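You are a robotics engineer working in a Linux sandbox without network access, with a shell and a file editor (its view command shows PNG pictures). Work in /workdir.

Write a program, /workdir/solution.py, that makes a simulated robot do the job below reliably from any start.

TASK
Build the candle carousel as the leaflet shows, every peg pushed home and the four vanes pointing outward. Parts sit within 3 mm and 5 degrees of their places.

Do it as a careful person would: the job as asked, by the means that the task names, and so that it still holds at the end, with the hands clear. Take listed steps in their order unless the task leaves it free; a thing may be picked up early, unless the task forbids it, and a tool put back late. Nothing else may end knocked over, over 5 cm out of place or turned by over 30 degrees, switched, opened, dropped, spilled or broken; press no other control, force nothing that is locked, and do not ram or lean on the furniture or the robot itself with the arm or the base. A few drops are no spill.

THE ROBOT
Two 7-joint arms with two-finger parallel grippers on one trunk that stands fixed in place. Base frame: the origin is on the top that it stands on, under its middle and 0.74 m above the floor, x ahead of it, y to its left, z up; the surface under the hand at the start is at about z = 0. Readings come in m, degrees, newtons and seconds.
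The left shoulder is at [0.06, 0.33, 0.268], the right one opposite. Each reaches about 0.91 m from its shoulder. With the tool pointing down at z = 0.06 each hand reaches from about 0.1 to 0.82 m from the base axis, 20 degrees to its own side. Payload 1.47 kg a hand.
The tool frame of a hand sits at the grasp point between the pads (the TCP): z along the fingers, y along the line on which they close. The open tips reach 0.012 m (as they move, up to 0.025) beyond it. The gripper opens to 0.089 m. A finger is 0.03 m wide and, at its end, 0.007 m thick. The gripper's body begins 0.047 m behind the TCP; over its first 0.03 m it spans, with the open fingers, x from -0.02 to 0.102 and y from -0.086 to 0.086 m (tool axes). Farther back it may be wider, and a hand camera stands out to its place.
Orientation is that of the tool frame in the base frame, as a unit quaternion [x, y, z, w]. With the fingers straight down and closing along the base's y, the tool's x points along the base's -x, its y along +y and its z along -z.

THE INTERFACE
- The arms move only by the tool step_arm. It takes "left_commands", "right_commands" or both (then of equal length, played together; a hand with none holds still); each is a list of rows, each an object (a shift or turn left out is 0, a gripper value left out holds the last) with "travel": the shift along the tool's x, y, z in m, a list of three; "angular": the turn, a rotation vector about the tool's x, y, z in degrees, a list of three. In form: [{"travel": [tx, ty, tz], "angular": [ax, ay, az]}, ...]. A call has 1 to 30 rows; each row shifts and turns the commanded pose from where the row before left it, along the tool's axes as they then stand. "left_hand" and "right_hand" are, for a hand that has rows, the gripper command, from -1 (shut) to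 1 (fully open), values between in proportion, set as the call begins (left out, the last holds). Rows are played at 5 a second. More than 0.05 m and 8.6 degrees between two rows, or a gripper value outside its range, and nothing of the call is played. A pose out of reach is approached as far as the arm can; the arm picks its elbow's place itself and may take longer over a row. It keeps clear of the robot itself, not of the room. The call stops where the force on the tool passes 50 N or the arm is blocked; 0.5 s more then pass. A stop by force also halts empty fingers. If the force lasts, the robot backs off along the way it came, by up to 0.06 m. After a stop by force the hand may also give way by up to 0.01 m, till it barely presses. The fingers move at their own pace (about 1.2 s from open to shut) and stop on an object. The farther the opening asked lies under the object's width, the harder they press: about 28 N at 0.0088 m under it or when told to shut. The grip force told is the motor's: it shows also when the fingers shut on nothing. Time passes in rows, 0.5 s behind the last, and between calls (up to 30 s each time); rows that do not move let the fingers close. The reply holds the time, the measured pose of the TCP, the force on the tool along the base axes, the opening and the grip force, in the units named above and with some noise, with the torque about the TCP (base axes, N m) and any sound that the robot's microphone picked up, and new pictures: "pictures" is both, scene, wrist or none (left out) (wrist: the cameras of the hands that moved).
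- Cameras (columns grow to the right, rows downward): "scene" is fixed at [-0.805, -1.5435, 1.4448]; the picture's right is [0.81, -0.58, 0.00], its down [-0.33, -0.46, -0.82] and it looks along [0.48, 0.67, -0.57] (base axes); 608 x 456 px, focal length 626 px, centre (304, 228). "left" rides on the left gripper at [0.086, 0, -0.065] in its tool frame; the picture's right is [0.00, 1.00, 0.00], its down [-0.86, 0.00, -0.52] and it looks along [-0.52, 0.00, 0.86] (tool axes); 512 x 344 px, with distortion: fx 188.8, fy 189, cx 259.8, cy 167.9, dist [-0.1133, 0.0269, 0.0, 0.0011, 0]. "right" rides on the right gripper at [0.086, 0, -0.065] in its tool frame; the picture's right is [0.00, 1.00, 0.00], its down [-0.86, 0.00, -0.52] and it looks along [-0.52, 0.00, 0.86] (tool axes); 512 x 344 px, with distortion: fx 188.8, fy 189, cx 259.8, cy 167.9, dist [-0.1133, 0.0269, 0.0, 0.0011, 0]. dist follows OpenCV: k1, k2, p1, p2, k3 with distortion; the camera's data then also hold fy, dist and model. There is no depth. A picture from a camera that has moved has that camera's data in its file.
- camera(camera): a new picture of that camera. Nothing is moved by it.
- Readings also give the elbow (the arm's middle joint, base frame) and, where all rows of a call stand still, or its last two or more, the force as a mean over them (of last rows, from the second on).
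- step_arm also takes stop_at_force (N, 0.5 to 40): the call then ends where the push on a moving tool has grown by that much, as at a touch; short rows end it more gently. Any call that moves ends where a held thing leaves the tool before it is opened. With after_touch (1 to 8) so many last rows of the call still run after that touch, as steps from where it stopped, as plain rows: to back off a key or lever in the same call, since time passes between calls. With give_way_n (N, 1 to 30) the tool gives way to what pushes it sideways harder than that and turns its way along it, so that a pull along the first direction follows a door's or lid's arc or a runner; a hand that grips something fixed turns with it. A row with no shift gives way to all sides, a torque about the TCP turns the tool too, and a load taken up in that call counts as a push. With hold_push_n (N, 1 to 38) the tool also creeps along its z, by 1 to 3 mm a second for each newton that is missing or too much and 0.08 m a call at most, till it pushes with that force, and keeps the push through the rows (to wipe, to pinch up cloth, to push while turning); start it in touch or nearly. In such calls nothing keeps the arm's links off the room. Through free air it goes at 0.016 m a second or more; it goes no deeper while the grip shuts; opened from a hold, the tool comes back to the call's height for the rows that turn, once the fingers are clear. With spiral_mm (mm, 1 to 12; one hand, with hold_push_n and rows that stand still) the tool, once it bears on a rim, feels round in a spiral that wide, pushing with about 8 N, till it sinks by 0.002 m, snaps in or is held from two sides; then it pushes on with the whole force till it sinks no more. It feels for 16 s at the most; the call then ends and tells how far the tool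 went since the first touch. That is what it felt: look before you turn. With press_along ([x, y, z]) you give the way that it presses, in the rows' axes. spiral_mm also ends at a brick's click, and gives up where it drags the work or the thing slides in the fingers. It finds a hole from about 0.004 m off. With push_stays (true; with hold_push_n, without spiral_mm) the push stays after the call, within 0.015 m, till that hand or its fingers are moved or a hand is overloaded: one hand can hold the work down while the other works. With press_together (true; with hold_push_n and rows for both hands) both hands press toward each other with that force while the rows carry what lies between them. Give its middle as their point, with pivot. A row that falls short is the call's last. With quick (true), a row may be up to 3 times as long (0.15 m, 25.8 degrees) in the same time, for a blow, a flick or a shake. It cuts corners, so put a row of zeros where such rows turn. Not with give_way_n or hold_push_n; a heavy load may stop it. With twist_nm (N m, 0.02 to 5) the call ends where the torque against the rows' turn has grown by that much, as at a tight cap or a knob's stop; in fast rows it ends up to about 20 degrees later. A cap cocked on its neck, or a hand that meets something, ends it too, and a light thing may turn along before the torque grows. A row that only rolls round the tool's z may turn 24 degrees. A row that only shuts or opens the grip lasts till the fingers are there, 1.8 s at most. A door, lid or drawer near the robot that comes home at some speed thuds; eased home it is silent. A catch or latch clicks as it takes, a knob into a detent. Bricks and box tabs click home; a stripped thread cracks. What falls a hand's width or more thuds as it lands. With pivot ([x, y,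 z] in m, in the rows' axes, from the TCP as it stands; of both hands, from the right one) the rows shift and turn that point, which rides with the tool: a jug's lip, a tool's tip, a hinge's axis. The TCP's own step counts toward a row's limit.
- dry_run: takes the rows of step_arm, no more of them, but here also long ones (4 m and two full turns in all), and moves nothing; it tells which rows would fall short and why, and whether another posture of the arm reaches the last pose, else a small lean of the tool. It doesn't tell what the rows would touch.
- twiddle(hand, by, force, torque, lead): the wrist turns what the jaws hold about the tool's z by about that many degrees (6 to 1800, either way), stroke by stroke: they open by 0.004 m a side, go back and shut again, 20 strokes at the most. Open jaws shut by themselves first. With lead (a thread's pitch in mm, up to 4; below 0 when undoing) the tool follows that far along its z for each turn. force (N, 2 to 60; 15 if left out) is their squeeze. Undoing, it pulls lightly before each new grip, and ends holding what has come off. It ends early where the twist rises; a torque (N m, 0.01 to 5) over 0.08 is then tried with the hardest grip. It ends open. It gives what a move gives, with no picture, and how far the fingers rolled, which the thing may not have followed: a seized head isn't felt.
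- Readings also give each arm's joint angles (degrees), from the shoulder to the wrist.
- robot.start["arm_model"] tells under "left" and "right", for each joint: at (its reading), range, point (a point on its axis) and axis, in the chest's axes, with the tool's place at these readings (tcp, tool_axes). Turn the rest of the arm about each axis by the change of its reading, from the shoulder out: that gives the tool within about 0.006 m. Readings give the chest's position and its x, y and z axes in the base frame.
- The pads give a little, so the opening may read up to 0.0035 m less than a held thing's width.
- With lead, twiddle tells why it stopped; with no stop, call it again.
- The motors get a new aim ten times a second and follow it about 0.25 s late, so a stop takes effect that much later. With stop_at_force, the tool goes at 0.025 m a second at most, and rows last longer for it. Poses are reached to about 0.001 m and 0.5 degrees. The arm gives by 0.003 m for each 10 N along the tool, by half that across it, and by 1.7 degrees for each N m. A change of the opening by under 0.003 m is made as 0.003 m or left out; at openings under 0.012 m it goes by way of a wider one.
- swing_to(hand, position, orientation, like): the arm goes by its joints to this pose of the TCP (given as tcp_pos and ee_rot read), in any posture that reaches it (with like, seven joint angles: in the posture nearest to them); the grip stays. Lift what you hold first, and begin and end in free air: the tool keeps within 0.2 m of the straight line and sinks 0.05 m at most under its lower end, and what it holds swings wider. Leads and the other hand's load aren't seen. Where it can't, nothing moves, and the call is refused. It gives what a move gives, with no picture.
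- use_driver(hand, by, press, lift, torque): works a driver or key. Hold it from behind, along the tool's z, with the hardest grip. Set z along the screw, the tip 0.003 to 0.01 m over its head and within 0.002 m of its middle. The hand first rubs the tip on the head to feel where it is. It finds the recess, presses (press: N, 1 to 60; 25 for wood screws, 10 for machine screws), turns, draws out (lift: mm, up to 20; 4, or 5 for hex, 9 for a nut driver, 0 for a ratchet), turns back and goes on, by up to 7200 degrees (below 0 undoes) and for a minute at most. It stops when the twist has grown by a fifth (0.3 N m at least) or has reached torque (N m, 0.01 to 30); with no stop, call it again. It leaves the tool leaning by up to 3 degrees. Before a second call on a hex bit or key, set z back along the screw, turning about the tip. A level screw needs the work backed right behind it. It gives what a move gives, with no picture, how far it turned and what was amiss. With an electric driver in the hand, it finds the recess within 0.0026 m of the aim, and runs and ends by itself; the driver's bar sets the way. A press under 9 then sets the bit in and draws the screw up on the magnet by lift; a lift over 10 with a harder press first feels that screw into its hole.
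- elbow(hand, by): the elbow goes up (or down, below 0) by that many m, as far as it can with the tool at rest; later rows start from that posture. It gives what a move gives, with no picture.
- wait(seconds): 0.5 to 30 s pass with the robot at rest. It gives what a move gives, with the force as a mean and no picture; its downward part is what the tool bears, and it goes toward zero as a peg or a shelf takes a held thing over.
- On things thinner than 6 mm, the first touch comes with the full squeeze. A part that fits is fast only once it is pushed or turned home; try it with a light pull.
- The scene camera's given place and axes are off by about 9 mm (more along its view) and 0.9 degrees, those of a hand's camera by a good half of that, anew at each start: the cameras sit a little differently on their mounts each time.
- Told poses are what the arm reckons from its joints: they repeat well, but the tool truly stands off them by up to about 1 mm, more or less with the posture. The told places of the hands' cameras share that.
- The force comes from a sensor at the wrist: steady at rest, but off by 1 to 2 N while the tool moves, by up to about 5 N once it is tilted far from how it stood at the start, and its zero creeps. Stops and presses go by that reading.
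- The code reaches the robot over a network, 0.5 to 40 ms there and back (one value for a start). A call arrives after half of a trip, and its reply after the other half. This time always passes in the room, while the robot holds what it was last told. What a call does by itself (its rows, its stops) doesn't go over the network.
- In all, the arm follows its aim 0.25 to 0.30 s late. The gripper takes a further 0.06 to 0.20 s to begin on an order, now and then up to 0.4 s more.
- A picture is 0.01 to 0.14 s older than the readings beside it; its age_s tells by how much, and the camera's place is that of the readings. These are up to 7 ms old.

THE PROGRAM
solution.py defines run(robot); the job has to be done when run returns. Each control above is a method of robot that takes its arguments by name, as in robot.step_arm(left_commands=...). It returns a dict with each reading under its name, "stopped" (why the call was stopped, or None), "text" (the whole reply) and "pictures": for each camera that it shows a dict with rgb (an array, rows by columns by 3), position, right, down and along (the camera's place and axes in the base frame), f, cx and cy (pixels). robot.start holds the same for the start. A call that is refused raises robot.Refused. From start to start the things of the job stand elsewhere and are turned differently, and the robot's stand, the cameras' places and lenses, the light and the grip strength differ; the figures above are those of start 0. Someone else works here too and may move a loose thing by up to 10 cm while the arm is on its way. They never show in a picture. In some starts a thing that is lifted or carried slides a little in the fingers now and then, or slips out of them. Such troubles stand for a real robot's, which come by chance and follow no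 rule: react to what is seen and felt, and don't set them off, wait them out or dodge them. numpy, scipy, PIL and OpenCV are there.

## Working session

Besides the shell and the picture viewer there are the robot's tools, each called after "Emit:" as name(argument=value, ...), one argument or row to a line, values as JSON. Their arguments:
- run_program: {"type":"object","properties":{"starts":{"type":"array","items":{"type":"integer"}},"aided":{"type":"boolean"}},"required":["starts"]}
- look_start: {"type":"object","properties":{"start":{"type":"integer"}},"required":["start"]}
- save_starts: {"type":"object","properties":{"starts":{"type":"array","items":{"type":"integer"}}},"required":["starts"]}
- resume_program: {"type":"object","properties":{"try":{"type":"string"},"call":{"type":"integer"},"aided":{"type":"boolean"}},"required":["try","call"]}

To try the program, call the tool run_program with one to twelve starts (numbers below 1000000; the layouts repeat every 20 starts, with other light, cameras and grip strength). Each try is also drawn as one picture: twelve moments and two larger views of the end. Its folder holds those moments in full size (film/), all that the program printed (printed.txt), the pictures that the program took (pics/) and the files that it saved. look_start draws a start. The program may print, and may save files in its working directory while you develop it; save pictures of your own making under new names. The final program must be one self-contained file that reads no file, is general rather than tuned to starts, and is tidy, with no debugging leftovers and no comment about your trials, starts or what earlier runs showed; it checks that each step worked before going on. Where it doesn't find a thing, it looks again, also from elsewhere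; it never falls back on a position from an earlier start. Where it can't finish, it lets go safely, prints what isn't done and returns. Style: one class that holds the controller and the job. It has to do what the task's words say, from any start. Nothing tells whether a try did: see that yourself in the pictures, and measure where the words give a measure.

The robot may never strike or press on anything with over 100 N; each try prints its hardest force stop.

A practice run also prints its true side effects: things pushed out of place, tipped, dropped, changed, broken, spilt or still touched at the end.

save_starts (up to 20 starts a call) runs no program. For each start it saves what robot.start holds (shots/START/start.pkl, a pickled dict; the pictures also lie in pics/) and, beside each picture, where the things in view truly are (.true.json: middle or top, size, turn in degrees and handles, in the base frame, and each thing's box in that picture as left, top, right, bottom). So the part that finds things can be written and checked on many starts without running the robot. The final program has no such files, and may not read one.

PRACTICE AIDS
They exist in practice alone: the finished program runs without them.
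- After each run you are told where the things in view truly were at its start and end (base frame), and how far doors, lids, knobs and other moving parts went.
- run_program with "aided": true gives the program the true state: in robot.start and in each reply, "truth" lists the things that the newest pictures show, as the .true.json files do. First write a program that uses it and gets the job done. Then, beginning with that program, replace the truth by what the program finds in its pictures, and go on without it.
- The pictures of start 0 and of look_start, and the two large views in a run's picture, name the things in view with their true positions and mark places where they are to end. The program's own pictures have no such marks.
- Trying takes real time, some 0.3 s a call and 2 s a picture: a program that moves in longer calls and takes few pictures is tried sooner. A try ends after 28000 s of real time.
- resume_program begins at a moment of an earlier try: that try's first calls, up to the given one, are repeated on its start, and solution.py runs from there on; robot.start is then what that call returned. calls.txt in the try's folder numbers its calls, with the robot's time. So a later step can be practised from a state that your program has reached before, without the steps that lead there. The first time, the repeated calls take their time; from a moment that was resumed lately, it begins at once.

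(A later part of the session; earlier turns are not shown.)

```bash
cd /workdir && cat dev/hook.py dev/lab.py dev/v.py dev/s2.py dev/lg.sh dev/ed.py; ls runs; python3 tab.py
```

```text
import os,time,pickle,traceback,re
try:
    import threadpoolctl; threadpoolctl.threadpool_limits(1)
except Exception: pass
cv2.setNumThreads(1)
np.set_printoptions(precision=1,suppress=True,linewidth=200,floatmode='fixed')
LOG=open('log.txt','w',buffering=1); G=Record(t=0,truth={},views=[],depth=0,job=None,dry=0)
NAMES={'carousel base':'base','tree spindle':'spindle','turned pillar':'pillar','yoke bar':'yoke','rotor hub':'hub','wooden vane':'vane','carousel candle':'candle','parts board':'board'}
MID=dict(base=(0,0,15.5),spindle=(0,0,90),pillar=(0,0,69),yoke=(0,0,8),hub=(0,0,10),vane=(43.5,0,1.5),candle=(0,0,37.5),board=(0,0,14))
def log(*a): print('%6.1f %5.1f'%(G.t,time.process_time()),' '*G.depth,*a,file=LOG)
def versus(t,pose=None):
    pose=t.pose if pose is None else pose
    c=carry(pose,MID[t.kind.name]); o=[x for x in G.truth or [] if NAMES.get(x['name'])==t.kind.name]
    s=f"{t.kind.name} {c.round().astype(int)} yaw {heading(pose[:3,0]):.0f} tilt {lean(pose):.1f}"
    if o:
        x=min(o,key=lambda x:np.linalg.norm(np.array(x['centre'])*1000-c)); s+=f" err {c-np.array(x['centre'])*1000} true {x.get('yaw') or 0:.0f}/{x.get('tilt') or 0:.1f}"
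    return s+" sc %.2f n %.0f c %.2f"%(getattr(t,'score',-1),getattr(t,'shown',-1),getattr(t,'colour',-1))
def brief(p): 
    return f"{p[:3,3].round().astype(int)} yaw {heading(-p[:3,0]):.0f} tilt {180-lean(p):.0f}"
def snap(t): return dict(kind=t.kind.name,pose=t.pose,held=t.held,home=t.home)
def state(j): return dict(things=[snap(t) for t in j.things],surveyed=getattr(j.things[1],'surveyed',None) if j.things else None,surveys=j.surveys,hands=[dict(mount=h.mount,offset=h.offset,pose=h.pose,opening=h.opening,roll=h.roll,calibrated=h.calibrated,load=h.load and snap(h.load),site=getattr(h,'site',None),grasp=h.load and [g is h.grasp for g in h.load.kind.grasps].index(True)) for h in j.hands])
def unsnap(d):
    t=make_thing(KINDS[d['kind']],d['pose'],d['held']); t.home=d['home']; return t
def restore(j,s):
    j.things=[unsnap(d) for d in s['things']]; j.surveys=s['surveys']
    if j.things: j.things[1].surveyed=s['surveyed']
    for h,d in zip(j.hands,s['hands']):
        h.mount,h.offset,h.calibrated,h.site=d['mount'],d['offset'],d['calibrated'],d['site']; h.pose=h.told@h.offset
        h.load=d['load'] and unsnap(d['load']); h.grasp=h.load and h.load.kind.grasps[d['grasp']]
class Spy:
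    def __init__(s,r): s.r=r; s.start=r.start; s.Refused=r.Refused; s.n=0
    def __getattr__(s,name):
        def call(**kw):
            s.n+=1; rep=getattr(s.r,name)(**kw); G.t=rep.get('t',G.t); G.rep=rep
            if rep.get('truth'): G.truth=rep['truth']
            if name=='dry_run':
                G.dry+=1
                if 'every row' not in rep['text']: log('dry',rep['text'][:110].replace('\n',' '))
            else:
                o=[l for l in rep['text'].split('\n') if not(l.split(':')[0].split('_')[0] in('left','right','t','truth') or 'joints allow' in l or l.startswith(('chest','pictures','the force is')))]
                if o: log('NOTE',' | '.join(o)[:300])
            return rep
        return call
def wrapm(name,before=None,after=None):
    f=getattr(CarouselBuilder,name)
    def g(self,*a,**k):
        if before: before(self,*a,**k)
        G.depth+=1
        try: r=f(self,*a,**k)
        except Exception as e:
            G.depth-=1
            if not getattr(e,'told',0): e.told=1; log('!!',name,repr(e))
            raise
        G.depth-=1
        if after: after(self,r,*a,**k)
        return r
    setattr(CarouselBuilder,name,g)
def after_look(j,v,h):
    p=G.rep['pictures'][h.name]; v.index=len(G.views)
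    G.views.append(dict(png=cv2.imencode('.png',np.asarray(p['rgb']),[cv2.IMWRITE_PNG_COMPRESSION,1])[1],tool=v.tool,lens=v.lens,opening=v.opening,hand=j.hands.index(h) if 0 else int(h.side<0),state=state(j),truth=G.truth,call=j.robot.n)); log('look',v.index,h.name,brief(h.pose))
wrapm('look',after=after_look)
def after_survey(j,r):
    log('mounts',*[to_twist(inverse(MOUNT)@h.mount) for h in j.hands])
    for t in j.things: log('  ',versus(t),'HOME'*bool(t.home))
wrapm('survey',lambda j:log('survey'),after_survey)
def mark(j,what):
    log('==',what,'call',j.robot.n); G.marks[j.robot.n]=state(j)
G.marks={}
wrapm('pick',lambda j,k:mark(j,'pick '+k.name))
wrapm('deliver',lambda j,h:mark(j,'deliver '+h.name))
wrapm('plan_pick',after=lambda j,r,k:log('plan',r and (r.hand.name,brief(r.pose),'site',r.grasp.site.round().tolist(),'w',r.grasp.width,r.opening,'cost %.1f'%r.cost),'dry',G.dry))
wrapm('seat',lambda j,h,p:log('seat',brief(p.pose),'cost %.1f'%p.cost),lambda j,r,h,p:log('seated',versus(j.things[-1])))
wrapm('plan_meeting',after=lambda j,r,g,t:log('meeting',r and (brief(r.pose),brief(r.pose@t.pose),'cost %.1f %.1f'%(r.cost,t.cost))))
wrapm('take',after=lambda j,r,h,t,p,o:log('took w %.1f'%h.opening,'F',h.force))
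wrapm('set_down',lambda j,h:log('set_down'))
def b_load(j,h,v): G.was=h.load.pose
wrapm('sight_load',b_load,lambda j,r,h,v:log('load',versus(G.best,h.pose@h.load.pose),'moved',to_twist(shift(*-carry(G.was,h.site))@h.load.pose@inverse(G.was)@shift(*carry(G.was,h.site)))))
wrapm('sight_carousel',after=lambda j,r,*a:log('sight',' ; '.join(versus(t) for t in j.things if t.kind.name=='base' or t.home and t.kind.name in('spindle','hub'))))
def b_feed(j,h,goal,*a): G.trace=[]; G.goal=goal; G.f0=h.force
def a_feed(j,r,h,goal,*a): log('feed',r,' '.join(G.trace)); G.goal=None
G.goal=None
wrapm('feed',b_feed,a_feed)
_play=CarouselBuilder.play
def play(j,h,poses,rest=1,**k):
    r=_play(j,h,poses,rest,**k)
    if G.goal is not None:
        d=(h.pose-G.goal)[:3,3]; f=h.force-G.f0
        if np.abs(f).max()>.9: G.trace.append('(%.1f,%.1f,%.1f|%.1f,%.1f,%.1f)'%(*d,*f))
    elif len(poses) and apart(h.pose,poses[-1])[0]>2: log('residual',apart(h.pose,poses[-1]))
    return r
CarouselBuilder.play=play
_conv=convincing
def convincing(t):
    r=_conv(t); G.best=t
    if t and hasattr(t,'kind') and not t.held and (G.depth<=2 and G.inpick or not r and t.colour>.4): log('seen' if r else 'unconvincing',versus(t))
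    return r
G.inpick=0
wrapm('take',lambda j,*a:setattr(G,'inpick',1),lambda j,*a:setattr(G,'inpick',0))
def run(robot):
    global MOST_SETBACKS
    spy=Spy(robot); j=G.job=CarouselBuilder(spy); env=dict(globals(),j=j,spy=spy)
    try:
        for part in HOOK.split(';'):
            if part.startswith('most='): MOST_SETBACKS=int(part[5:])
            if part.startswith('from='):
                r,n=part[5:].split(':'); restore(j,pickle.load(open(f'/workdir/runs/{r}/views.pkl','rb'))[1][int(n)]); spy.n=int(n)
                sv=j.survey; j.survey=lambda: setattr(j,'survey',sv); rc=j.recover; j.recover=lambda: setattr(j,'recover',rc)
            if part.startswith('exec='): exec(open('/workdir/dev/'+part[5:]).read(),env)
        j.build()
    except SystemExit: pass
    except Exception: traceback.print_exc(file=LOG); print(traceback.format_exc()[-600:])
    finally:
        log('end calls',spy.n,'views',len(G.views)); pickle.dump((G.views,G.marks),open('views.pkl','wb'))
import os; os.environ['OMP_NUM_THREADS']='1'; os.environ['OPENBLAS_NUM_THREADS']='1'
import pickle,glob,time,json,sys
for f in sorted(glob.glob('/workdir/src/[a-g]*.py')): exec(compile(open(f).read(),f,'exec'))
from show import sheet
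np.set_printoptions(precision=2,suppress=True,linewidth=170)
def load(run): return pickle.load(open('/workdir/runs/'+run+'/log.pkl','rb'))
def camrec(x=None):
    m=MOUNT.copy()
    if x is not None: m=shift(*x[:3])@m@from_twist(np.r_[0,0,0,x[3:]])
    return Record(mount=m)
def raw_view(p,cam):
    u,_,v=np.linalg.svd(np.array([p['right'],p['down'],p['along']]).T); T=np.eye(4); T[:3,:3]=u@v; T[:3,3]=np.array(p['position'])*1000
    return Record(image=p['rgb'].astype(np.float32)/255,rgb=p['rgb'],lens=(p['f'],p['fy'],p['cx'],p['cy'],*p['dist']),tool=T@inverse(MOUNT),slack=np.eye(4),camera=cam,opening=1000*p.get('width',.089),looks=read_colours(p['rgb']))
COL=[(128,128,128),(255,255,255),(255,128,0),(0,255,255),(255,0,255),(0,255,0),(0,0,255),(0,200,255),(255,255,0),(255,0,128),(200,200,200),(50,50,50)]
def overlay(view,things,s=3,box=None,only=None,flip=True):
    m=cv2.resize(view.rgb[:,:,::-1],None,fx=s,fy=s,interpolation=cv2.INTER_CUBIC); allp=[]
    for k,t in enumerate(things):
        if only is not None and not any(t is o for o in only): continue
        e=visible_edges(view,things,k,5000)
        if not len(e.points): continue
        px=project(view,carry(in_camera(view,t),e.points)); allp.append(px)
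        for p,w in zip(px,e.sides): cv2.circle(m,tuple(np.int32(((p+.5)*s-.5)*16)),12,(0,255,255) if w[0]!=w[1] else (255,0,255),-1,cv2.LINE_AA,4)
    if box=='auto' and allp:
        p=np.vstack(allp); box=(*np.maximum(p.min(0)-12,0),*(p.max(0)+12))
    if box is not None and box!='auto': b=np.int32(np.array(box)*s); m=m[b[1]:b[3],b[0]:b[2]]
    return m[::-1,::-1].copy() if flip else m

def paint(v):
    k=list(COLOURS); c=np.array([(0,0,0),(235,235,235),(170,110,60),(100,190,240),(30,50,130),(0,200,0),(0,0,255),(0,140,160),(255,120,255),(90,0,90),(0,0,0),(0,0,0)],float)
    return np.uint8(np.einsum('khw,kc->hwc',v.looks[k]/255,c[k]))[::-1,::-1].copy()

NAMES={'carousel base':'base','tree spindle':'spindle','turned pillar':'pillar','yoke bar':'yoke','rotor hub':'hub','wooden vane':'vane','carousel candle':'candle','parts board':'board'}
MID=dict(base=(0,0,15.5),spindle=(0,0,90),pillar=(0,0,69),yoke=(0,0,8),hub=(0,0,10),vane=(43.5,0,1.5),candle=(0,0,37.5),board=(0,0,14))
def truths(L):
    out={}
    for p in L:
        for t in p['truth'] or []:
            if 'centre' in t: out[(t['name'],tuple(np.round(t['centre'],2)))]=t
    return list(out.values())
def versus(t,TR):
    c=carry(t.pose,MID[t.kind.name]); o=[x for x in TR if NAMES.get(x['name'])==t.kind.name]
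    if not o: return 'no truth'
    x=min(o,key=lambda x:np.linalg.norm(np.array(x['centre'])*1000-c))
    return f"{t.kind.name} {c.round(0)} err {(c-np.array(x['centre'])*1000).round(1)} yaw {heading(t.pose[:3,0]):.0f}/{x['yaw']:.0f} tilt {lean(t.pose):.0f}/{x['tilt']:.0f} sc {t.score:.2f} n {t.shown:.0f}"

def unsnap(d):
    t=make_thing(KINDS[d['kind']],d['pose'],d['held']); t.home=d['home']; return t
def runviews(run):
    d=glob.glob('/workdir/runs/'+run+'*')[0] if '_' not in run else '/workdir/runs/'+run
    return pickle.load(open(d+'/views.pkl','rb'))[0]
def getview(V,k,after=False):
    """view k, the things then (or at the next view), the load"""
    d=V[k]; s=V[min(k+after,len(V)-1)]['state']; h=s['hands'][d['hand']]
    rgb=cv2.imdecode(d['png'],cv2.IMREAD_COLOR)
    v=make_view(rgb,d['lens'],d['tool'],Record(mount=h['mount']),d['opening']); v.rgb=rgb; v.truth=d['truth']; v.site=h['site']
    return v,[unsnap(x) for x in s['things']],h['load'] and unsnap(h['load'])
def getjob(V,k):
    d=V[k]; s=d['state']; j=CarouselBuilder.__new__(CarouselBuilder); j.note=lambda r:None; CarouselBuilder.__init__(j,Record(start=None))
    j.things=[unsnap(x) for x in s['things']]
    if j.things: j.things[1].surveyed=s['surveyed']
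    for h,x in zip(j.hands,s['hands']):
        for key in x:
            if key not in('load','grasp'): setattr(h,key,x[key])
        h.load=x['load'] and unsnap(x['load']); h.grasp=h.load and h.load.kind.grasps[min(x['grasp'],len(h.load.kind.grasps)-1)]
    h=j.hands[d['hand']]; rgb=cv2.imdecode(d['png'],cv2.IMREAD_COLOR)
    v=make_view(rgb,d['lens'],d['tool'],h,d['opening']); v.rgb=rgb; v.truth=d['truth']
    return j,h,v
def stack(ims,cols=2):
    rows=[]
    for i in range(0,len(ims),cols):
        r=ims[i:i+cols]; H=max(m.shape[0] for m in r); rows.append(np.hstack([np.pad(m,((0,H-m.shape[0]),(0,0),(0,0))) for m in r]))
    w=max(r.shape[1] for r in rows)
    cv2.imwrite('/workdir/pics/a.png',np.vstack([np.pad(r,((0,0),(0,w-r.shape[1]),(0,0))) for r in rows]))
# python3 v.py RUN k[:x0,y0,x1,y1][+] ... ; raw + overlay (+: after the job's fits)
from lab import *
V=runviews(sys.argv[1]); ims=[]; os.system('rm -f /workdir/pics/a.png')
for a in sys.argv[2:]:
    after=a.endswith('+'); a=a.rstrip('+')
    k,_,b=a.partition(':'); j,h,v=getjob(V,int(k)); box=tuple(map(int,b.split(','))) if b else None
    L=[h.load] if h.load else []
    if after:
        if L: j.sight_load(h,v)
        j.sight_carousel(v,L)
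    s=1.25 if box is None else min(640/(box[2]-box[0]),480/(box[3]-box[1]))
    ims.append(overlay(v,[],s,box)); ims.append(overlay(v,j.things+L,s,box))
stack(ims)
# search for the loose vane in the first survey
from lab import *
V=runviews(sys.argv[1]); j=getjob(V,8)[0]; views=[]
for k in range(8):
    d=V[k]; rgb=cv2.imdecode(d['png'],1); v=make_view(rgb,d['lens'],d['tool'],j.hands[d['hand']],d['opening']); v.rgb=rgb; views.append(v)
TR=[x for d in V[:8] for x in d['truth'] if 'centre' in x]; kind=KINDS['vane']; board=j.things[0]
known=[t for t in j.things if t.kind is not kind or t.pose[0,3]>board.pose[0,3]-30]
t0=time.time(); tried=[]
for pose in guesses(views,known,kind,board.pose[:3,3]-(80,0,0),np.array([240,420])):
    t=try_pose(best_views(views,known,make_thing(kind,pose),3),known,kind,pose); tried.append(t); print('g',heading(pose[:3,0]).round(),lean(pose).round(),versus(t,TR),'c %.2f m %.0f'%(t.colour,t.merit))
best=likeliest(tried); vs=best_views(views,known,best,4); tw=[]
for twin in [np.eye(4)]+kind.twins:
    t=try_pose(vs,known,kind,best.pose@twin,(4,2.5,1.5)); tw.append(t); print('t',versus(t,TR),'c %.2f m %.0f'%(t.colour,t.merit))
b=likeliest(tw); print(time.time()-t0); ims=[]
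for v in vs:
    c=project(v,carry(in_camera(v,b),b.model.middle)); box=(max(c[0]-45,0),max(c[1]-40,0),c[0]+45,c[1]+40); ims+=[overlay(v,[],4,box),overlay(v,known+[b],4,box)]
stack(ims,4)
#!/bin/bash
# lg.sh RUN [from_t] [to_t] [width]
awk -v a=${2:-0} -v b=${3:-99999} '$1>=a && $1<=b' /workdir/runs/$1/log.txt | cut -c1-${4:-220}
def sub(f,a,b):
    f='/workdir/'+f; s=open(f).read(); assert s.count(a)==1,(s.count(a),f,a); open(f,'w').write(s.replace(a,b))
def between(f,a,b,new):
    f='/workdir/'+f; s=open(f).read(); assert s.count(a)==1,(s.count(a),a); i=s.index(a); j=s.index(b,i+1); open(f,'w').write(s[:i]+new+s[j:])
G='src/g_job.py'
002_start1
003_start1
004_start9
005_start5
006_start5
007_start5
008_start5
009_start5
010_start5
011_start0
012_start100
012_start103
012_start104
012_start106
012_start108
012_start109
012_start112
012_start113
012_start114
012_start117
013_start1
014_start15
014_start3
015_start15
016_start10
016_start15
016_start3
016_start7
017_start7
== 0
   base (275,-25,28|-90,0); spindle (320,115,102|-90,0); pillar (315,190,82|-90,0) (315,245,82|-90,0); bar (395,165,20|-90,0); hub (390,-140,22|-90,0); vane (55,-196,12|22,77) (275,-253,28|-90,3) (335,-253,28|-90,3) (395,-253,28|-90,3); candle (230,115,50|-90,0) (230,160,50|-90,0) (230,205,50|-90,0) (230,250,50|-90,0); leaflet (556,-207,133|-90,0); t-shirt (574,136,35|0,None)
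== 1
   base (234,-39,28|107,0); spindle (320,115,102|-90,0); pillar (315,190,82|-90,0) (315,245,82|-90,0); bar (395,165,20|-90,0); hub (402,-67,22|7,0); vane (173,-248,24|111,77) (275,-253,28|-90,3) (335,-253,28|-90,3) (395,-253,28|-90,3); candle (230,115,50|-90,0) (230,160,50|-90,0) (230,205,50|-90,0) (230,250,50|-90,0); t-shirt (574,136,35|0,None); leaflet (550,-225,133|-90,0)
== 2
   base (294,-14,28|-77,0); spindle (370,165,102|-90,0); pillar (365,240,82|-90,0) (365,295,82|-90,0); bar (445,215,20|-90,0); hub (440,-90,22|-90,0); vane (325,-203,28|-90,3) (385,-203,28|-90,3) (445,-203,28|-90,3); candle (280,165,50|-90,0) (280,210,50|-90,0) (280,255,50|-90,0) (280,300,50|-90,0); leaflet (603,-166,133|-90,0); t-shirt (624,186,35|0,None); board (340,25,14|-90,0)
== 3
   base (275,-25,28|-90,0); spindle (320,115,102|-90,0); pillar (315,190,82|-90,0) (315,245,82|-90,0); bar (400,130,20|-92,0); hub (339,-156,22|91,0); vane (162,-240,15|-40,15) (275,-253,28|-90,3) (335,-253,28|-90,3) (395,-253,28|-90,3); candle (230,115,50|-90,0) (230,160,50|-90,0) (230,205,50|-90,0) (230,250,50|-90,0); leaflet (550,-225,133|-90,0); board (290,-25,14|-90,0)
== 4
   base (325,25,28|-90,0); spindle (370,165,102|-90,0); pillar (365,240,82|-90,0) (365,295,82|-90,0); bar (460,182,20|75,0); hub (440,-90,22|-90,0); vane (162,-206,17|171,77) (325,-203,28|-90,3) (385,-203,28|-90,3) (339,-120,24|-174,77); candle (280,165,50|-90,0) (280,210,50|-90,0) (280,255,50|-90,0) (280,300,50|-90,0); leaflet (600,-175,133|-90,0); board (340,25,14|-90,0)
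== 5
   base (325,25,28|-90,0); spindle (370,165,102|-90,0); pillar (365,240,82|-90,0) (365,295,82|-90,0); bar (445,215,20|-90,0); hub (440,-90,22|-90,0); vane (134,-174,11|141,168) (325,-203,28|-90,3) (385,-203,28|-90,3) (445,-203,28|-90,3); candle (280,165,50|-90,0) (280,210,50|-90,0) (280,255,50|-90,0) (280,300,50|-90,0); leaflet (600,-175,133|-90,0); board (340,25,14|-90,0)
== 6
   base (275,-25,28|-90,0); spindle (320,115,102|-90,0); pillar (315,190,82|-90,0) (315,245,82|-90,0); bar (404,127,20|91,0); hub (390,-140,22|-90,0); vane (128,-231,13|-130,37) (275,-253,28|-90,3) (335,-253,28|-90,3) (395,-253,28|-90,3); candle (230,115,50|-90,0) (230,160,50|-90,0) (230,205,50|-90,0) (230,250,50|-90,0); leaflet (550,-225,133|-90,0); board (290,-25,14|-90,0)
== 7
   base (276,13,28|-35,0); spindle (345,183,102|-97,0); pillar (365,240,82|-90,0) (365,295,82|-90,0); bar (431,244,20|78,0); hub (440,-90,22|-90,0); vane (202,-210,15|-63,15) (325,-203,28|-90,3) (385,-203,28|-90,3) (445,-203,28|-90,3); candle (280,165,50|-90,0) (280,210,50|-90,0) (280,255,50|-90,0) (280,300,50|-90,0); leaflet (600,-175,133|-90,0); board (340,25,14|-90,0)
== 8
   base (325,25,28|-90,0); spindle (337,185,102|12,0); pillar (365,240,82|-90,0) (365,295,82|-90,0); bar (445,215,20|-90,0); hub (440,-90,22|-90,0); vane (227,-255,18|-171,29) (325,-203,28|-90,3) (385,-203,28|-90,3) (445,-203,28|-90,3); candle (280,165,50|-90,0) (280,210,50|-90,0) (280,255,50|-90,0) (280,300,50|-90,0); leaflet (606,-142,133|-91,0); t-shirt (624,186,35|0,None)
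== 9
   base (293,-14,28|89,0); spindle (431,7,102|110,0); pillar (365,240,82|-90,0) (365,295,82|-90,0); bar (426,198,20|-73,0); hub (440,-90,22|-90,0); vane (157,-198,7|-105,33) (325,-203,28|-90,3) (385,-203,28|-90,3) (445,-203,28|-90,3); candle (280,165,50|-90,0) (280,210,50|-90,0) (280,255,50|-90,0) (280,300,50|-90,0); leaflet (600,-175,133|-90,0); board (340,25,14|-90,0)
== 10
   base (325,25,28|-90,0); spindle (370,165,102|-90,0); pillar (365,240,82|-90,0) (365,295,82|-90,0); bar (445,215,20|-90,0); hub (440,-90,22|-90,0); vane (203,-172,15|-60,15) (325,-203,28|-90,3) (385,-203,28|-90,3) (445,-203,28|-90,3); candle (280,165,50|-90,0) (280,210,50|-90,0) (280,255,50|-90,0) (280,300,50|-90,0); leaflet (600,-175,133|-90,0); board (340,25,14|-90,0)
== 11
   base (304,-5,28|20,0); spindle (370,165,102|-90,0); pillar (365,240,82|-90,0) (365,295,82|-90,0); bar (445,215,20|-90,0); hub (469,89,22|-87,0); vane (213,-187,24|-94,77) (325,-203,28|-90,3) (385,-203,28|-90,3) (445,-203,28|-90,3); candle (280,165,50|-90,0) (280,210,50|-90,0) (280,255,50|-90,0) (280,300,50|-90,0); leaflet (600,-175,133|-90,0); t-shirt (624,186,35|0,None)
== 12
   base (325,25,28|-90,0); spindle (356,183,102|-176,0); pillar (365,240,82|-90,0) (365,295,82|-90,0); bar (465,134,20|94,0); hub (440,-90,22|-90,0); vane (180,-245,18|139,83) (324,-115,24|-180,77) (385,-203,28|-90,3) (445,-203,28|-90,3); candle (280,165,50|-90,0) (280,210,50|-90,0) (280,255,50|-90,0) (280,300,50|-90,0); leaflet (600,-175,133|-90,0); board (340,25,14|-90,0)
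== 13
   base (282,20,28|-98,0); spindle (347,169,102|-26,0); pillar (365,240,82|-90,0) (365,295,82|-90,0); bar (445,215,20|-90,0); hub (453,52,22|9,0); vane (216,-230,17|-156,26) (269,-134,24|-161,6) (385,-203,28|-90,3) (445,-203,28|-90,3); candle (280,165,50|-90,0) (280,210,50|-90,0) (280,255,50|-90,0) (280,300,50|-90,0); leaflet (600,-175,133|-90,0); board (340,25,14|-90,0)
== 14
   base (275,-25,28|-90,0); spindle (320,115,102|-90,0); pillar (315,190,82|-90,0) (315,245,82|-90,0); bar (428,100,20|93,0); hub (390,-140,22|-90,0); vane (189,-233,24|-19,6) (263,-138,24|-12,77) (335,-253,28|-90,3) (395,-253,28|-90,3); candle (230,115,50|-90,0) (230,160,50|-90,0) (230,205,50|-90,0) (230,250,50|-90,0); leaflet (550,-225,133|-90,0); t-shirt (574,136,35|0,None)
== 15
   base (325,25,28|-90,0); spindle (370,165,102|-90,0); pillar (365,240,82|-90,0) (365,295,82|-90,0); bar (445,215,20|-90,0); hub (327,-105,22|96,0); vane (216,-226,16|171,33) (325,-203,28|-90,3) (385,-203,28|-90,3) (445,-203,28|-90,3); candle (280,165,50|-90,0) (280,210,50|-90,0) (280,255,50|-90,0) (280,300,50|-90,0); board (340,25,14|-90,0); leaflet (600,-175,133|-90,0)
== 16
   base (325,25,28|-90,0); spindle (370,165,102|-90,0); pillar (365,240,82|-90,0) (365,295,82|-90,0); bar (445,215,20|-90,0); hub (440,-90,22|-90,0); vane (210,-251,16|-145,23) (325,-203,28|-90,3) (385,-203,28|-90,3) (445,-203,28|-90,3); candle (280,165,50|-90,0) (280,210,50|-90,0) (280,255,50|-90,0) (280,300,50|-90,0); t-shirt (624,186,35|0,None); board (340,25,14|-90,0)
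== 17
   base (250,-91,28|-94,0); spindle (286,122,102|-110,0); pillar (315,190,82|-90,0) (315,245,82|-90,0); bar (395,165,20|-90,0); hub (407,-48,22|91,0); vane (185,-283,24|121,77) (275,-253,28|-90,3) (335,-253,28|-90,3) (415,-231,24|83,7); candle (230,115,50|-90,0) (230,160,50|-90,0) (230,205,50|-90,0) (230,250,50|-90,0); t-shirt (574,136,35|0,None); leaflet (550,-225,133|-90,0)
== 18
   base (310,-10,28|-95,0); spindle (384,151,102|-90,0); pillar (379,226,82|-90,0) (379,281,82|-90,0); bar (459,201,20|-90,0); hub (471,-26,22|179,0); vane (176,-176,12|86,77) (339,-217,28|-90,4) (399,-217,28|-90,3) (459,-217,28|-90,3); candle (294,151,50|-90,0) (294,196,50|-90,0) (294,241,50|-90,0) (294,286,50|-90,0); leaflet (601,-175,133|-90,0); board (354,11,14|-90,0)
== 19
   base (305,-20,28|-1,0); spindle (370,165,102|-90,0); pillar (365,240,82|-90,0) (365,295,82|-90,0); bar (445,215,20|-90,0); hub (440,-90,22|-90,0); vane (231,-330,11|-170,168) (325,-203,28|-90,3) (385,-203,28|-90,3) (445,-203,28|-90,3); candle (280,165,50|-90,0) (280,210,50|-90,0) (280,255,50|-90,0) (280,300,50|-90,0); t-shirt (624,186,35|0,None); board (340,25,14|-90,0)
```

```bash
cd /workdir && ls runs/016_start15 runs/016_start15/film && cat runs/016_start15/printed.txt | head -30 && dev/lg.sh 016_start15 0 420 200 | head -120
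```

```text
runs/016_start15:
calls.txt
film
film.png
log.txt
pics
printed.txt
solution.py
views.pkl

runs/016_start15/film:
00_0s.png
01_47s.png
02_102s.png
03_160s.png
04_223s.png
05_346s.png
06_476s.png
07_690s.png
08_808s.png
09_996s.png
10_1164s.png
11_1409s.png
The carousel is built.
   1.0   0.6  survey
   9.8   0.7   look 0 left [296 169 269] yaw 0 tilt 15
  14.2   0.8   look 1 left [300  66 270] yaw 90 tilt 15
  19.5   0.9   look 2 left [263 199 270] yaw -180 tilt 15
  23.9   0.9   look 3 left [330 163 270] yaw -90 tilt 15
  38.3   1.1   look 4 right [ 296 -170  270] yaw -0 tilt 15
  42.7   1.1   look 5 right [301 -67 270] yaw -90 tilt 15
  47.0   1.2   look 6 right [ 265 -199  271] yaw -180 tilt 15
  52.4   1.3   look 7 right [ 331 -163  270] yaw 90 tilt 15
  52.4  25.0  mounts [ 0.2 -1.8 -0.9  0.2 -0.2 -0.0] [-0.3  2.2 -3.6  0.0 -0.1  0.2]
  52.4  25.0     board [341  24  14] yaw 0 tilt 0.0 err [ 0.8 -0.8  0.0] true -90/0.0 sc 0.72 n 6209 c -1.00 
  52.4  25.0     base [326  24  29] yaw -90 tilt 0.2 err [ 0.7 -0.8  0.5] true -90/0.0 sc 0.70 n 3070 c 0.86 
  52.4  25.0     candle [281 164  50] yaw 0 tilt 0.1 err [ 0.7 -0.8 -0.2] true -90/0.0 sc 0.74 n 110 c 0.77 
  52.4  25.0     candle [281 209  50] yaw 0 tilt 0.5 err [ 0.6 -0.5 -0.2] true -90/0.0 sc 0.77 n 98 c 0.85 
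  52.4  25.0     candle [281 254  50] yaw 0 tilt 0.2 err [ 0.6 -0.6 -0.4] true -90/0.0 sc 0.79 n 73 c 0.82 
  52.4  25.0     candle [280 300  50] yaw 0 tilt 0.3 err [ 0.4 -0.3 -0.4] true -90/0.0 sc 0.76 n 89 c 0.77 
  52.4  25.0     vane [ 326 -204   29] yaw -90 tilt 2.7 err [ 0.7 -0.6  0.8] true -90/3.0 sc 0.90 n 261 c 0.91 
  52.4  25.0     vane [ 386 -204   29] yaw -90 tilt 2.4 err [ 1.0 -0.5  0.8] true -90/3.0 sc 0.91 n 301 c 0.93 
  52.4  25.0     vane [ 446 -203   29] yaw -91 tilt 2.1 err [ 1.2 -0.5  0.9] true -90/3.0 sc 0.86 n 269 c 0.93 
  52.4  25.0     spindle [371 165 102] yaw -90 tilt 0.1 err [ 0.7 -0.3  0.5] true -90/0.0 sc 0.75 n 621 c 0.73 
  52.4  25.0     pillar [365 240  83] yaw 0 tilt 0.3 err [ 0.4 -0.4  0.5] true -90/0.0 sc 0.63 n 216 c 0.95 
  52.4  25.0     pillar [365 294  82] yaw 0 tilt 0.3 err [ 0.5 -0.5  0.3] true -90/0.0 sc 0.66 n 198 c 0.95 
  52.4  25.0     hub [ 328 -106   24] yaw 6 tilt 1.0 err [ 0.9 -1.0  1.5] true 96/0.0 sc 0.72 n 543 c 0.83 
  52.4  25.0     yoke [446 215  20] yaw -90 tilt 0.4 err [ 1.3 -0.1  0.2] true -90/0.0 sc 0.78 n 439 c 0.92 
  52.4  25.0     vane [ 217 -227   18] yaw 171 tilt 34.0 err [ 1.0 -1.5  2.0] true 171/33.0 sc 0.79 n 328 c 0.88 
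  52.4  25.0  == pick spindle call 26
  83.7  29.2   plan ('left', '[371 165 171] yaw 150 tilt 0', 'site', [0, 0, 143], 'w', 7.8, 25.8, 'cost 3.3') dry 19
  96.5  29.2     look 8 left [371 165 231] yaw 150 tilt 0
 113.5  29.4    took w 8.2 F [ 0.2 -0.4  0.5]
 116.8  29.4  == deliver left call 67
 117.6  29.5   look 9 left [370 164 232] yaw 150 tilt 1
 117.6  30.0   load spindle [370 164 163] yaw -90 tilt 0.6 err [ 0.4 -1.5  1.4] true -90/0.0 sc 0.76 n 204 c 0.78 moved [ 0.1  0.6 -0.6 -0.0  0.2  0.3]
 117.6  30.0   seat [327  25 187] yaw 120 tilt 0 cost 0.2
 121.7  30.1    look 10 left [327  25 212] yaw 120 tilt 0
 121.7  30.6    load spindle [326  24 143] yaw -120 tilt 0.4 err [-0.0 -1.5  1.5] true -120/1.0 sc 0.82 n 197 c 0.82 moved [ 0.5  0.0 -0.1  0.0 -0.2 -0.0]
 121.7  30.8    sight base [325  23  28] yaw -90 tilt 0.1 err [ 0.1 -1.8  0.4] true -90/0.0 sc 0.70 n 461 c 0.86
 138.6  30.8    feed True (-0.1,0.2,0.3|0.1,-0.1,1.0) (0.3,-0.3,0.3|-0.2,0.4,4.6) (0.6,-0.8,0.6|-0.2,0.2,7.6) (0.5,-0.7,0.6|0.2,-0.4,4.0)
 144.6  30.9    look 11 left [325  24 245] yaw 121 tilt 0
 144.6  31.0    sight base [325  24  29] yaw -90 tilt 0.2 err [-0.1 -1.5  0.6] true -90/0.0 sc 0.70 n 453 c 0.86
 144.6  31.2   seated spindle [324  24 119] yaw -119 tilt 0.3 err [-0.7 -1.3  1.2] true -119/0.0 sc 0.81 n 179 c 0.83
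 144.6  31.2  == pick pillar call 90
 149.5  35.3   plan ('left', '[367 237 131] yaw 120 tilt 15', 'site', [0, 0, 108], 'w', 16, 34, 'cost 2.3') dry 29
 162.0  35.4     look 12 left [375 224 189] yaw 120 tilt 15
 178.8  35.5    took w 15.6 F [0.5 0.1 0.7]
 182.3  35.5  == deliver left call 120
 183.0  35.6   look 13 left [366 237 191] yaw 120 tilt 15
 183.0  36.0   load pillar [364 239 144] yaw 0 tilt 0.7 err [-0.1 -1.2  1.6] true -90/0.0 sc 0.69 n 132 c 0.82 moved [-1.0  0.5 -0.9  0.0  0.6 -0.0]
 183.0  36.0   seat [325  77 146] yaw -105 tilt 16 cost -1.4
 190.3  36.1    look 14 left [326  77 171] yaw -105 tilt 15
 190.3  36.7    load pillar [325  73 123] yaw 135 tilt 0.4 err [ 0.1 -1.7  0.4] true 45/0.0 sc 0.62 n 122 c 0.87 moved [-0.2  0.0  0.9  0.1  0.1 -0.0]
 190.3  37.1    sight base [326  24  29] yaw -90 tilt 0.2 err [ 0.7 -1.2  0.7] true -90/0.0 sc 0.59 n 404 c 0.86 ; spindle [326  25 119] yaw -118 tilt 0.7 err [ 0.9 -0.1  1.1] true -119/0.0 sc 0.55 n 
 208.4  37.1    feed True (0.1,0.7,-0.5|-0.9,0.6,2.7) (0.1,0.9,-0.5|-1.4,0.1,5.9) (0.2,0.7,-0.5|-0.8,0.1,2.5)
 214.5  37.2    look 15 left [331  95 203] yaw -105 tilt 16
 214.5  37.5    sight base [326  24  29] yaw -90 tilt 0.1 err [ 0.8 -1.3  0.6] true -90/0.0 sc 0.57 n 358 c 0.86 ; spindle [326  25 119] yaw -119 tilt 0.9 err [0.9 0.0 1.0] true -119/0.0 sc 0.66 n 179
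 214.5  37.8   seated pillar [326  74  99] yaw 135 tilt 0.1 err [ 0.8 -1.2  1.0] true 44/0.0 sc 0.71 n 99 c 0.93
 214.5  37.8  == pick pillar call 144
 221.7  40.2   plan ('left', '[366 295 131] yaw 165 tilt 0', 'site', [0, 0, 108], 'w', 16, 34, 'cost 2.6') dry 39
 232.1  40.3     look 16 left [366 294 191] yaw 165 tilt 1
 249.1  40.4    took w 15.6 F [0.5 0.2 0.2]
 252.4  40.4  == deliver left call 174
 253.2  40.5   look 17 left [365 294 191] yaw 165 tilt 1
 253.2  40.9   load pillar [365 293 143] yaw -0 tilt 0.3 err [ 0.6 -1.7  0.9] true -90/0.0 sc 0.73 n 102 c 0.79 moved [-0.3  0.5 -0.4 -0.0 -0.5  0.0]
 253.2  41.2   seat [326 -26 148] yaw 90 tilt 1 cost -0.3
 261.9  41.5    look 18 left [327 -26 174] yaw 90 tilt 0
 261.9  42.3    load pillar [326 -26 126] yaw -75 tilt 0.2 err [-0.8 -1.9  1.7] true -165/0.0 sc 0.63 n 93 c 0.92 moved [ 0.7 -0.1 -0.4  0.1 -0.2  0.0]
 261.9  42.7    sight base [324  24  28] yaw -90 tilt 0.1 err [-0.6 -1.4  0.3] true -90/0.0 sc 0.68 n 375 c 0.86 ; spindle [324  24 119] yaw -119 tilt 0.6 err [-0.6 -0.5  0.8] true -119/0.0 sc 0.78 n 
 279.4  42.8    feed True (0.2,-0.3,0.9|-0.2,0.4,2.7) (0.5,-0.8,0.9|-1.3,1.7,7.3) (0.5,-0.8,0.9|-0.8,0.8,2.8)
 285.2  42.8    look 19 left [326 -25 207] yaw 90 tilt 1
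 285.2  43.3    sight base [324  24  28] yaw -90 tilt 0.2 err [-0.6 -1.4  0.2] true -90/0.0 sc 0.69 n 393 c 0.86 ; spindle [324  24 119] yaw -119 tilt 0.3 err [-0.6 -0.8  0.7] true -119/0.0 sc 0.78 n 
 285.2  43.6   seated pillar [325 -26  99] yaw -75 tilt 0.3 err [-0.4 -1.0  0.8] true -165/0.0 sc 0.75 n 78 c 0.96
 285.2  43.6  == pick yoke call 198
 291.1  43.6   residual [2.0 0.3]
 292.1  44.3   plan ('left', '[446 215  41] yaw 90 tilt 0', 'site', [0, 0, 8], 'w', 24, 42, 'cost 5.8') dry 49
 301.7  44.4     look 20 left [446 216 100] yaw 90 tilt 0
 318.4  44.5    took w 24.2 F [0.2 0.6 0.4]
 322.0  44.5  == deliver left call 229
 322.7  44.5   look 21 left [445 213 101] yaw 90 tilt 0
 322.7  44.8   load yoke [444 213  80] yaw -90 tilt 0.3 err [-0.9 -2.0  0.2] true -90/0.0 sc 0.81 n 186 c 0.96 moved [-0.0  0.4  0.7  0.2 -0.4  0.0]
 322.7  44.9   seat [325  24 183] yaw 90 tilt 1 cost 1.7
 329.0  45.0    look 22 left [294  25 251] yaw 90 tilt 0
 329.0  45.6    load yoke [294  24 230] yaw -90 tilt 0.1 err [-1.2 -1.6  0.7] true -90/0.0 sc 0.83 n 172 c 0.96 moved [ 0.1  0.1 -0.1 -0.1  0.0 -0.1]
 329.0  46.2    sight base [324  23  28] yaw -90 tilt 0.0 err [-0.8 -1.7  0.1] true -90/0.0 sc 0.70 n 346 c 0.86 ; spindle [324  24 119] yaw -119 tilt 0.3 err [-0.7 -1.2  0.6] true -119/0.0 sc 0.72 n 
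 343.2  46.2    feed True 
 377.7  46.3    feed True (0.6,-1.1,0.8|-0.2,0.3,3.8) (0.6,-1.4,0.8|-0.3,0.6,7.9) (0.4,-1.3,0.8|0.0,0.5,4.2)
 383.7  46.4    look 23 left [325  24 241] yaw 90 tilt 0
 383.7  46.8    sight base [324  23  28] yaw -90 tilt 0.1 err [-0.7 -1.6 -0.1] true -90/0.0 sc 0.69 n 389 c 0.86 ; spindle [324  24 118] yaw -120 tilt 0.3 err [-0.7 -1.1  0.4] true -119/0.0 sc 0.83 n 
 383.7  47.1   seated yoke [325  23 161] yaw -90 tilt 0.7 err [-0.4 -1.5  0.5] true -90/0.0 sc 0.78 n 155 c 0.94
 383.7  47.1  == pick candle call 280
 390.0  63.4   plan ('left', '[283 304  84] yaw -120 tilt 15', 'site', [0, 0, 56], 'w', 14, 32, 'cost 3.1') dry 55
 416.8  63.5     look 24 left [289 317 142] yaw -120 tilt 15
```

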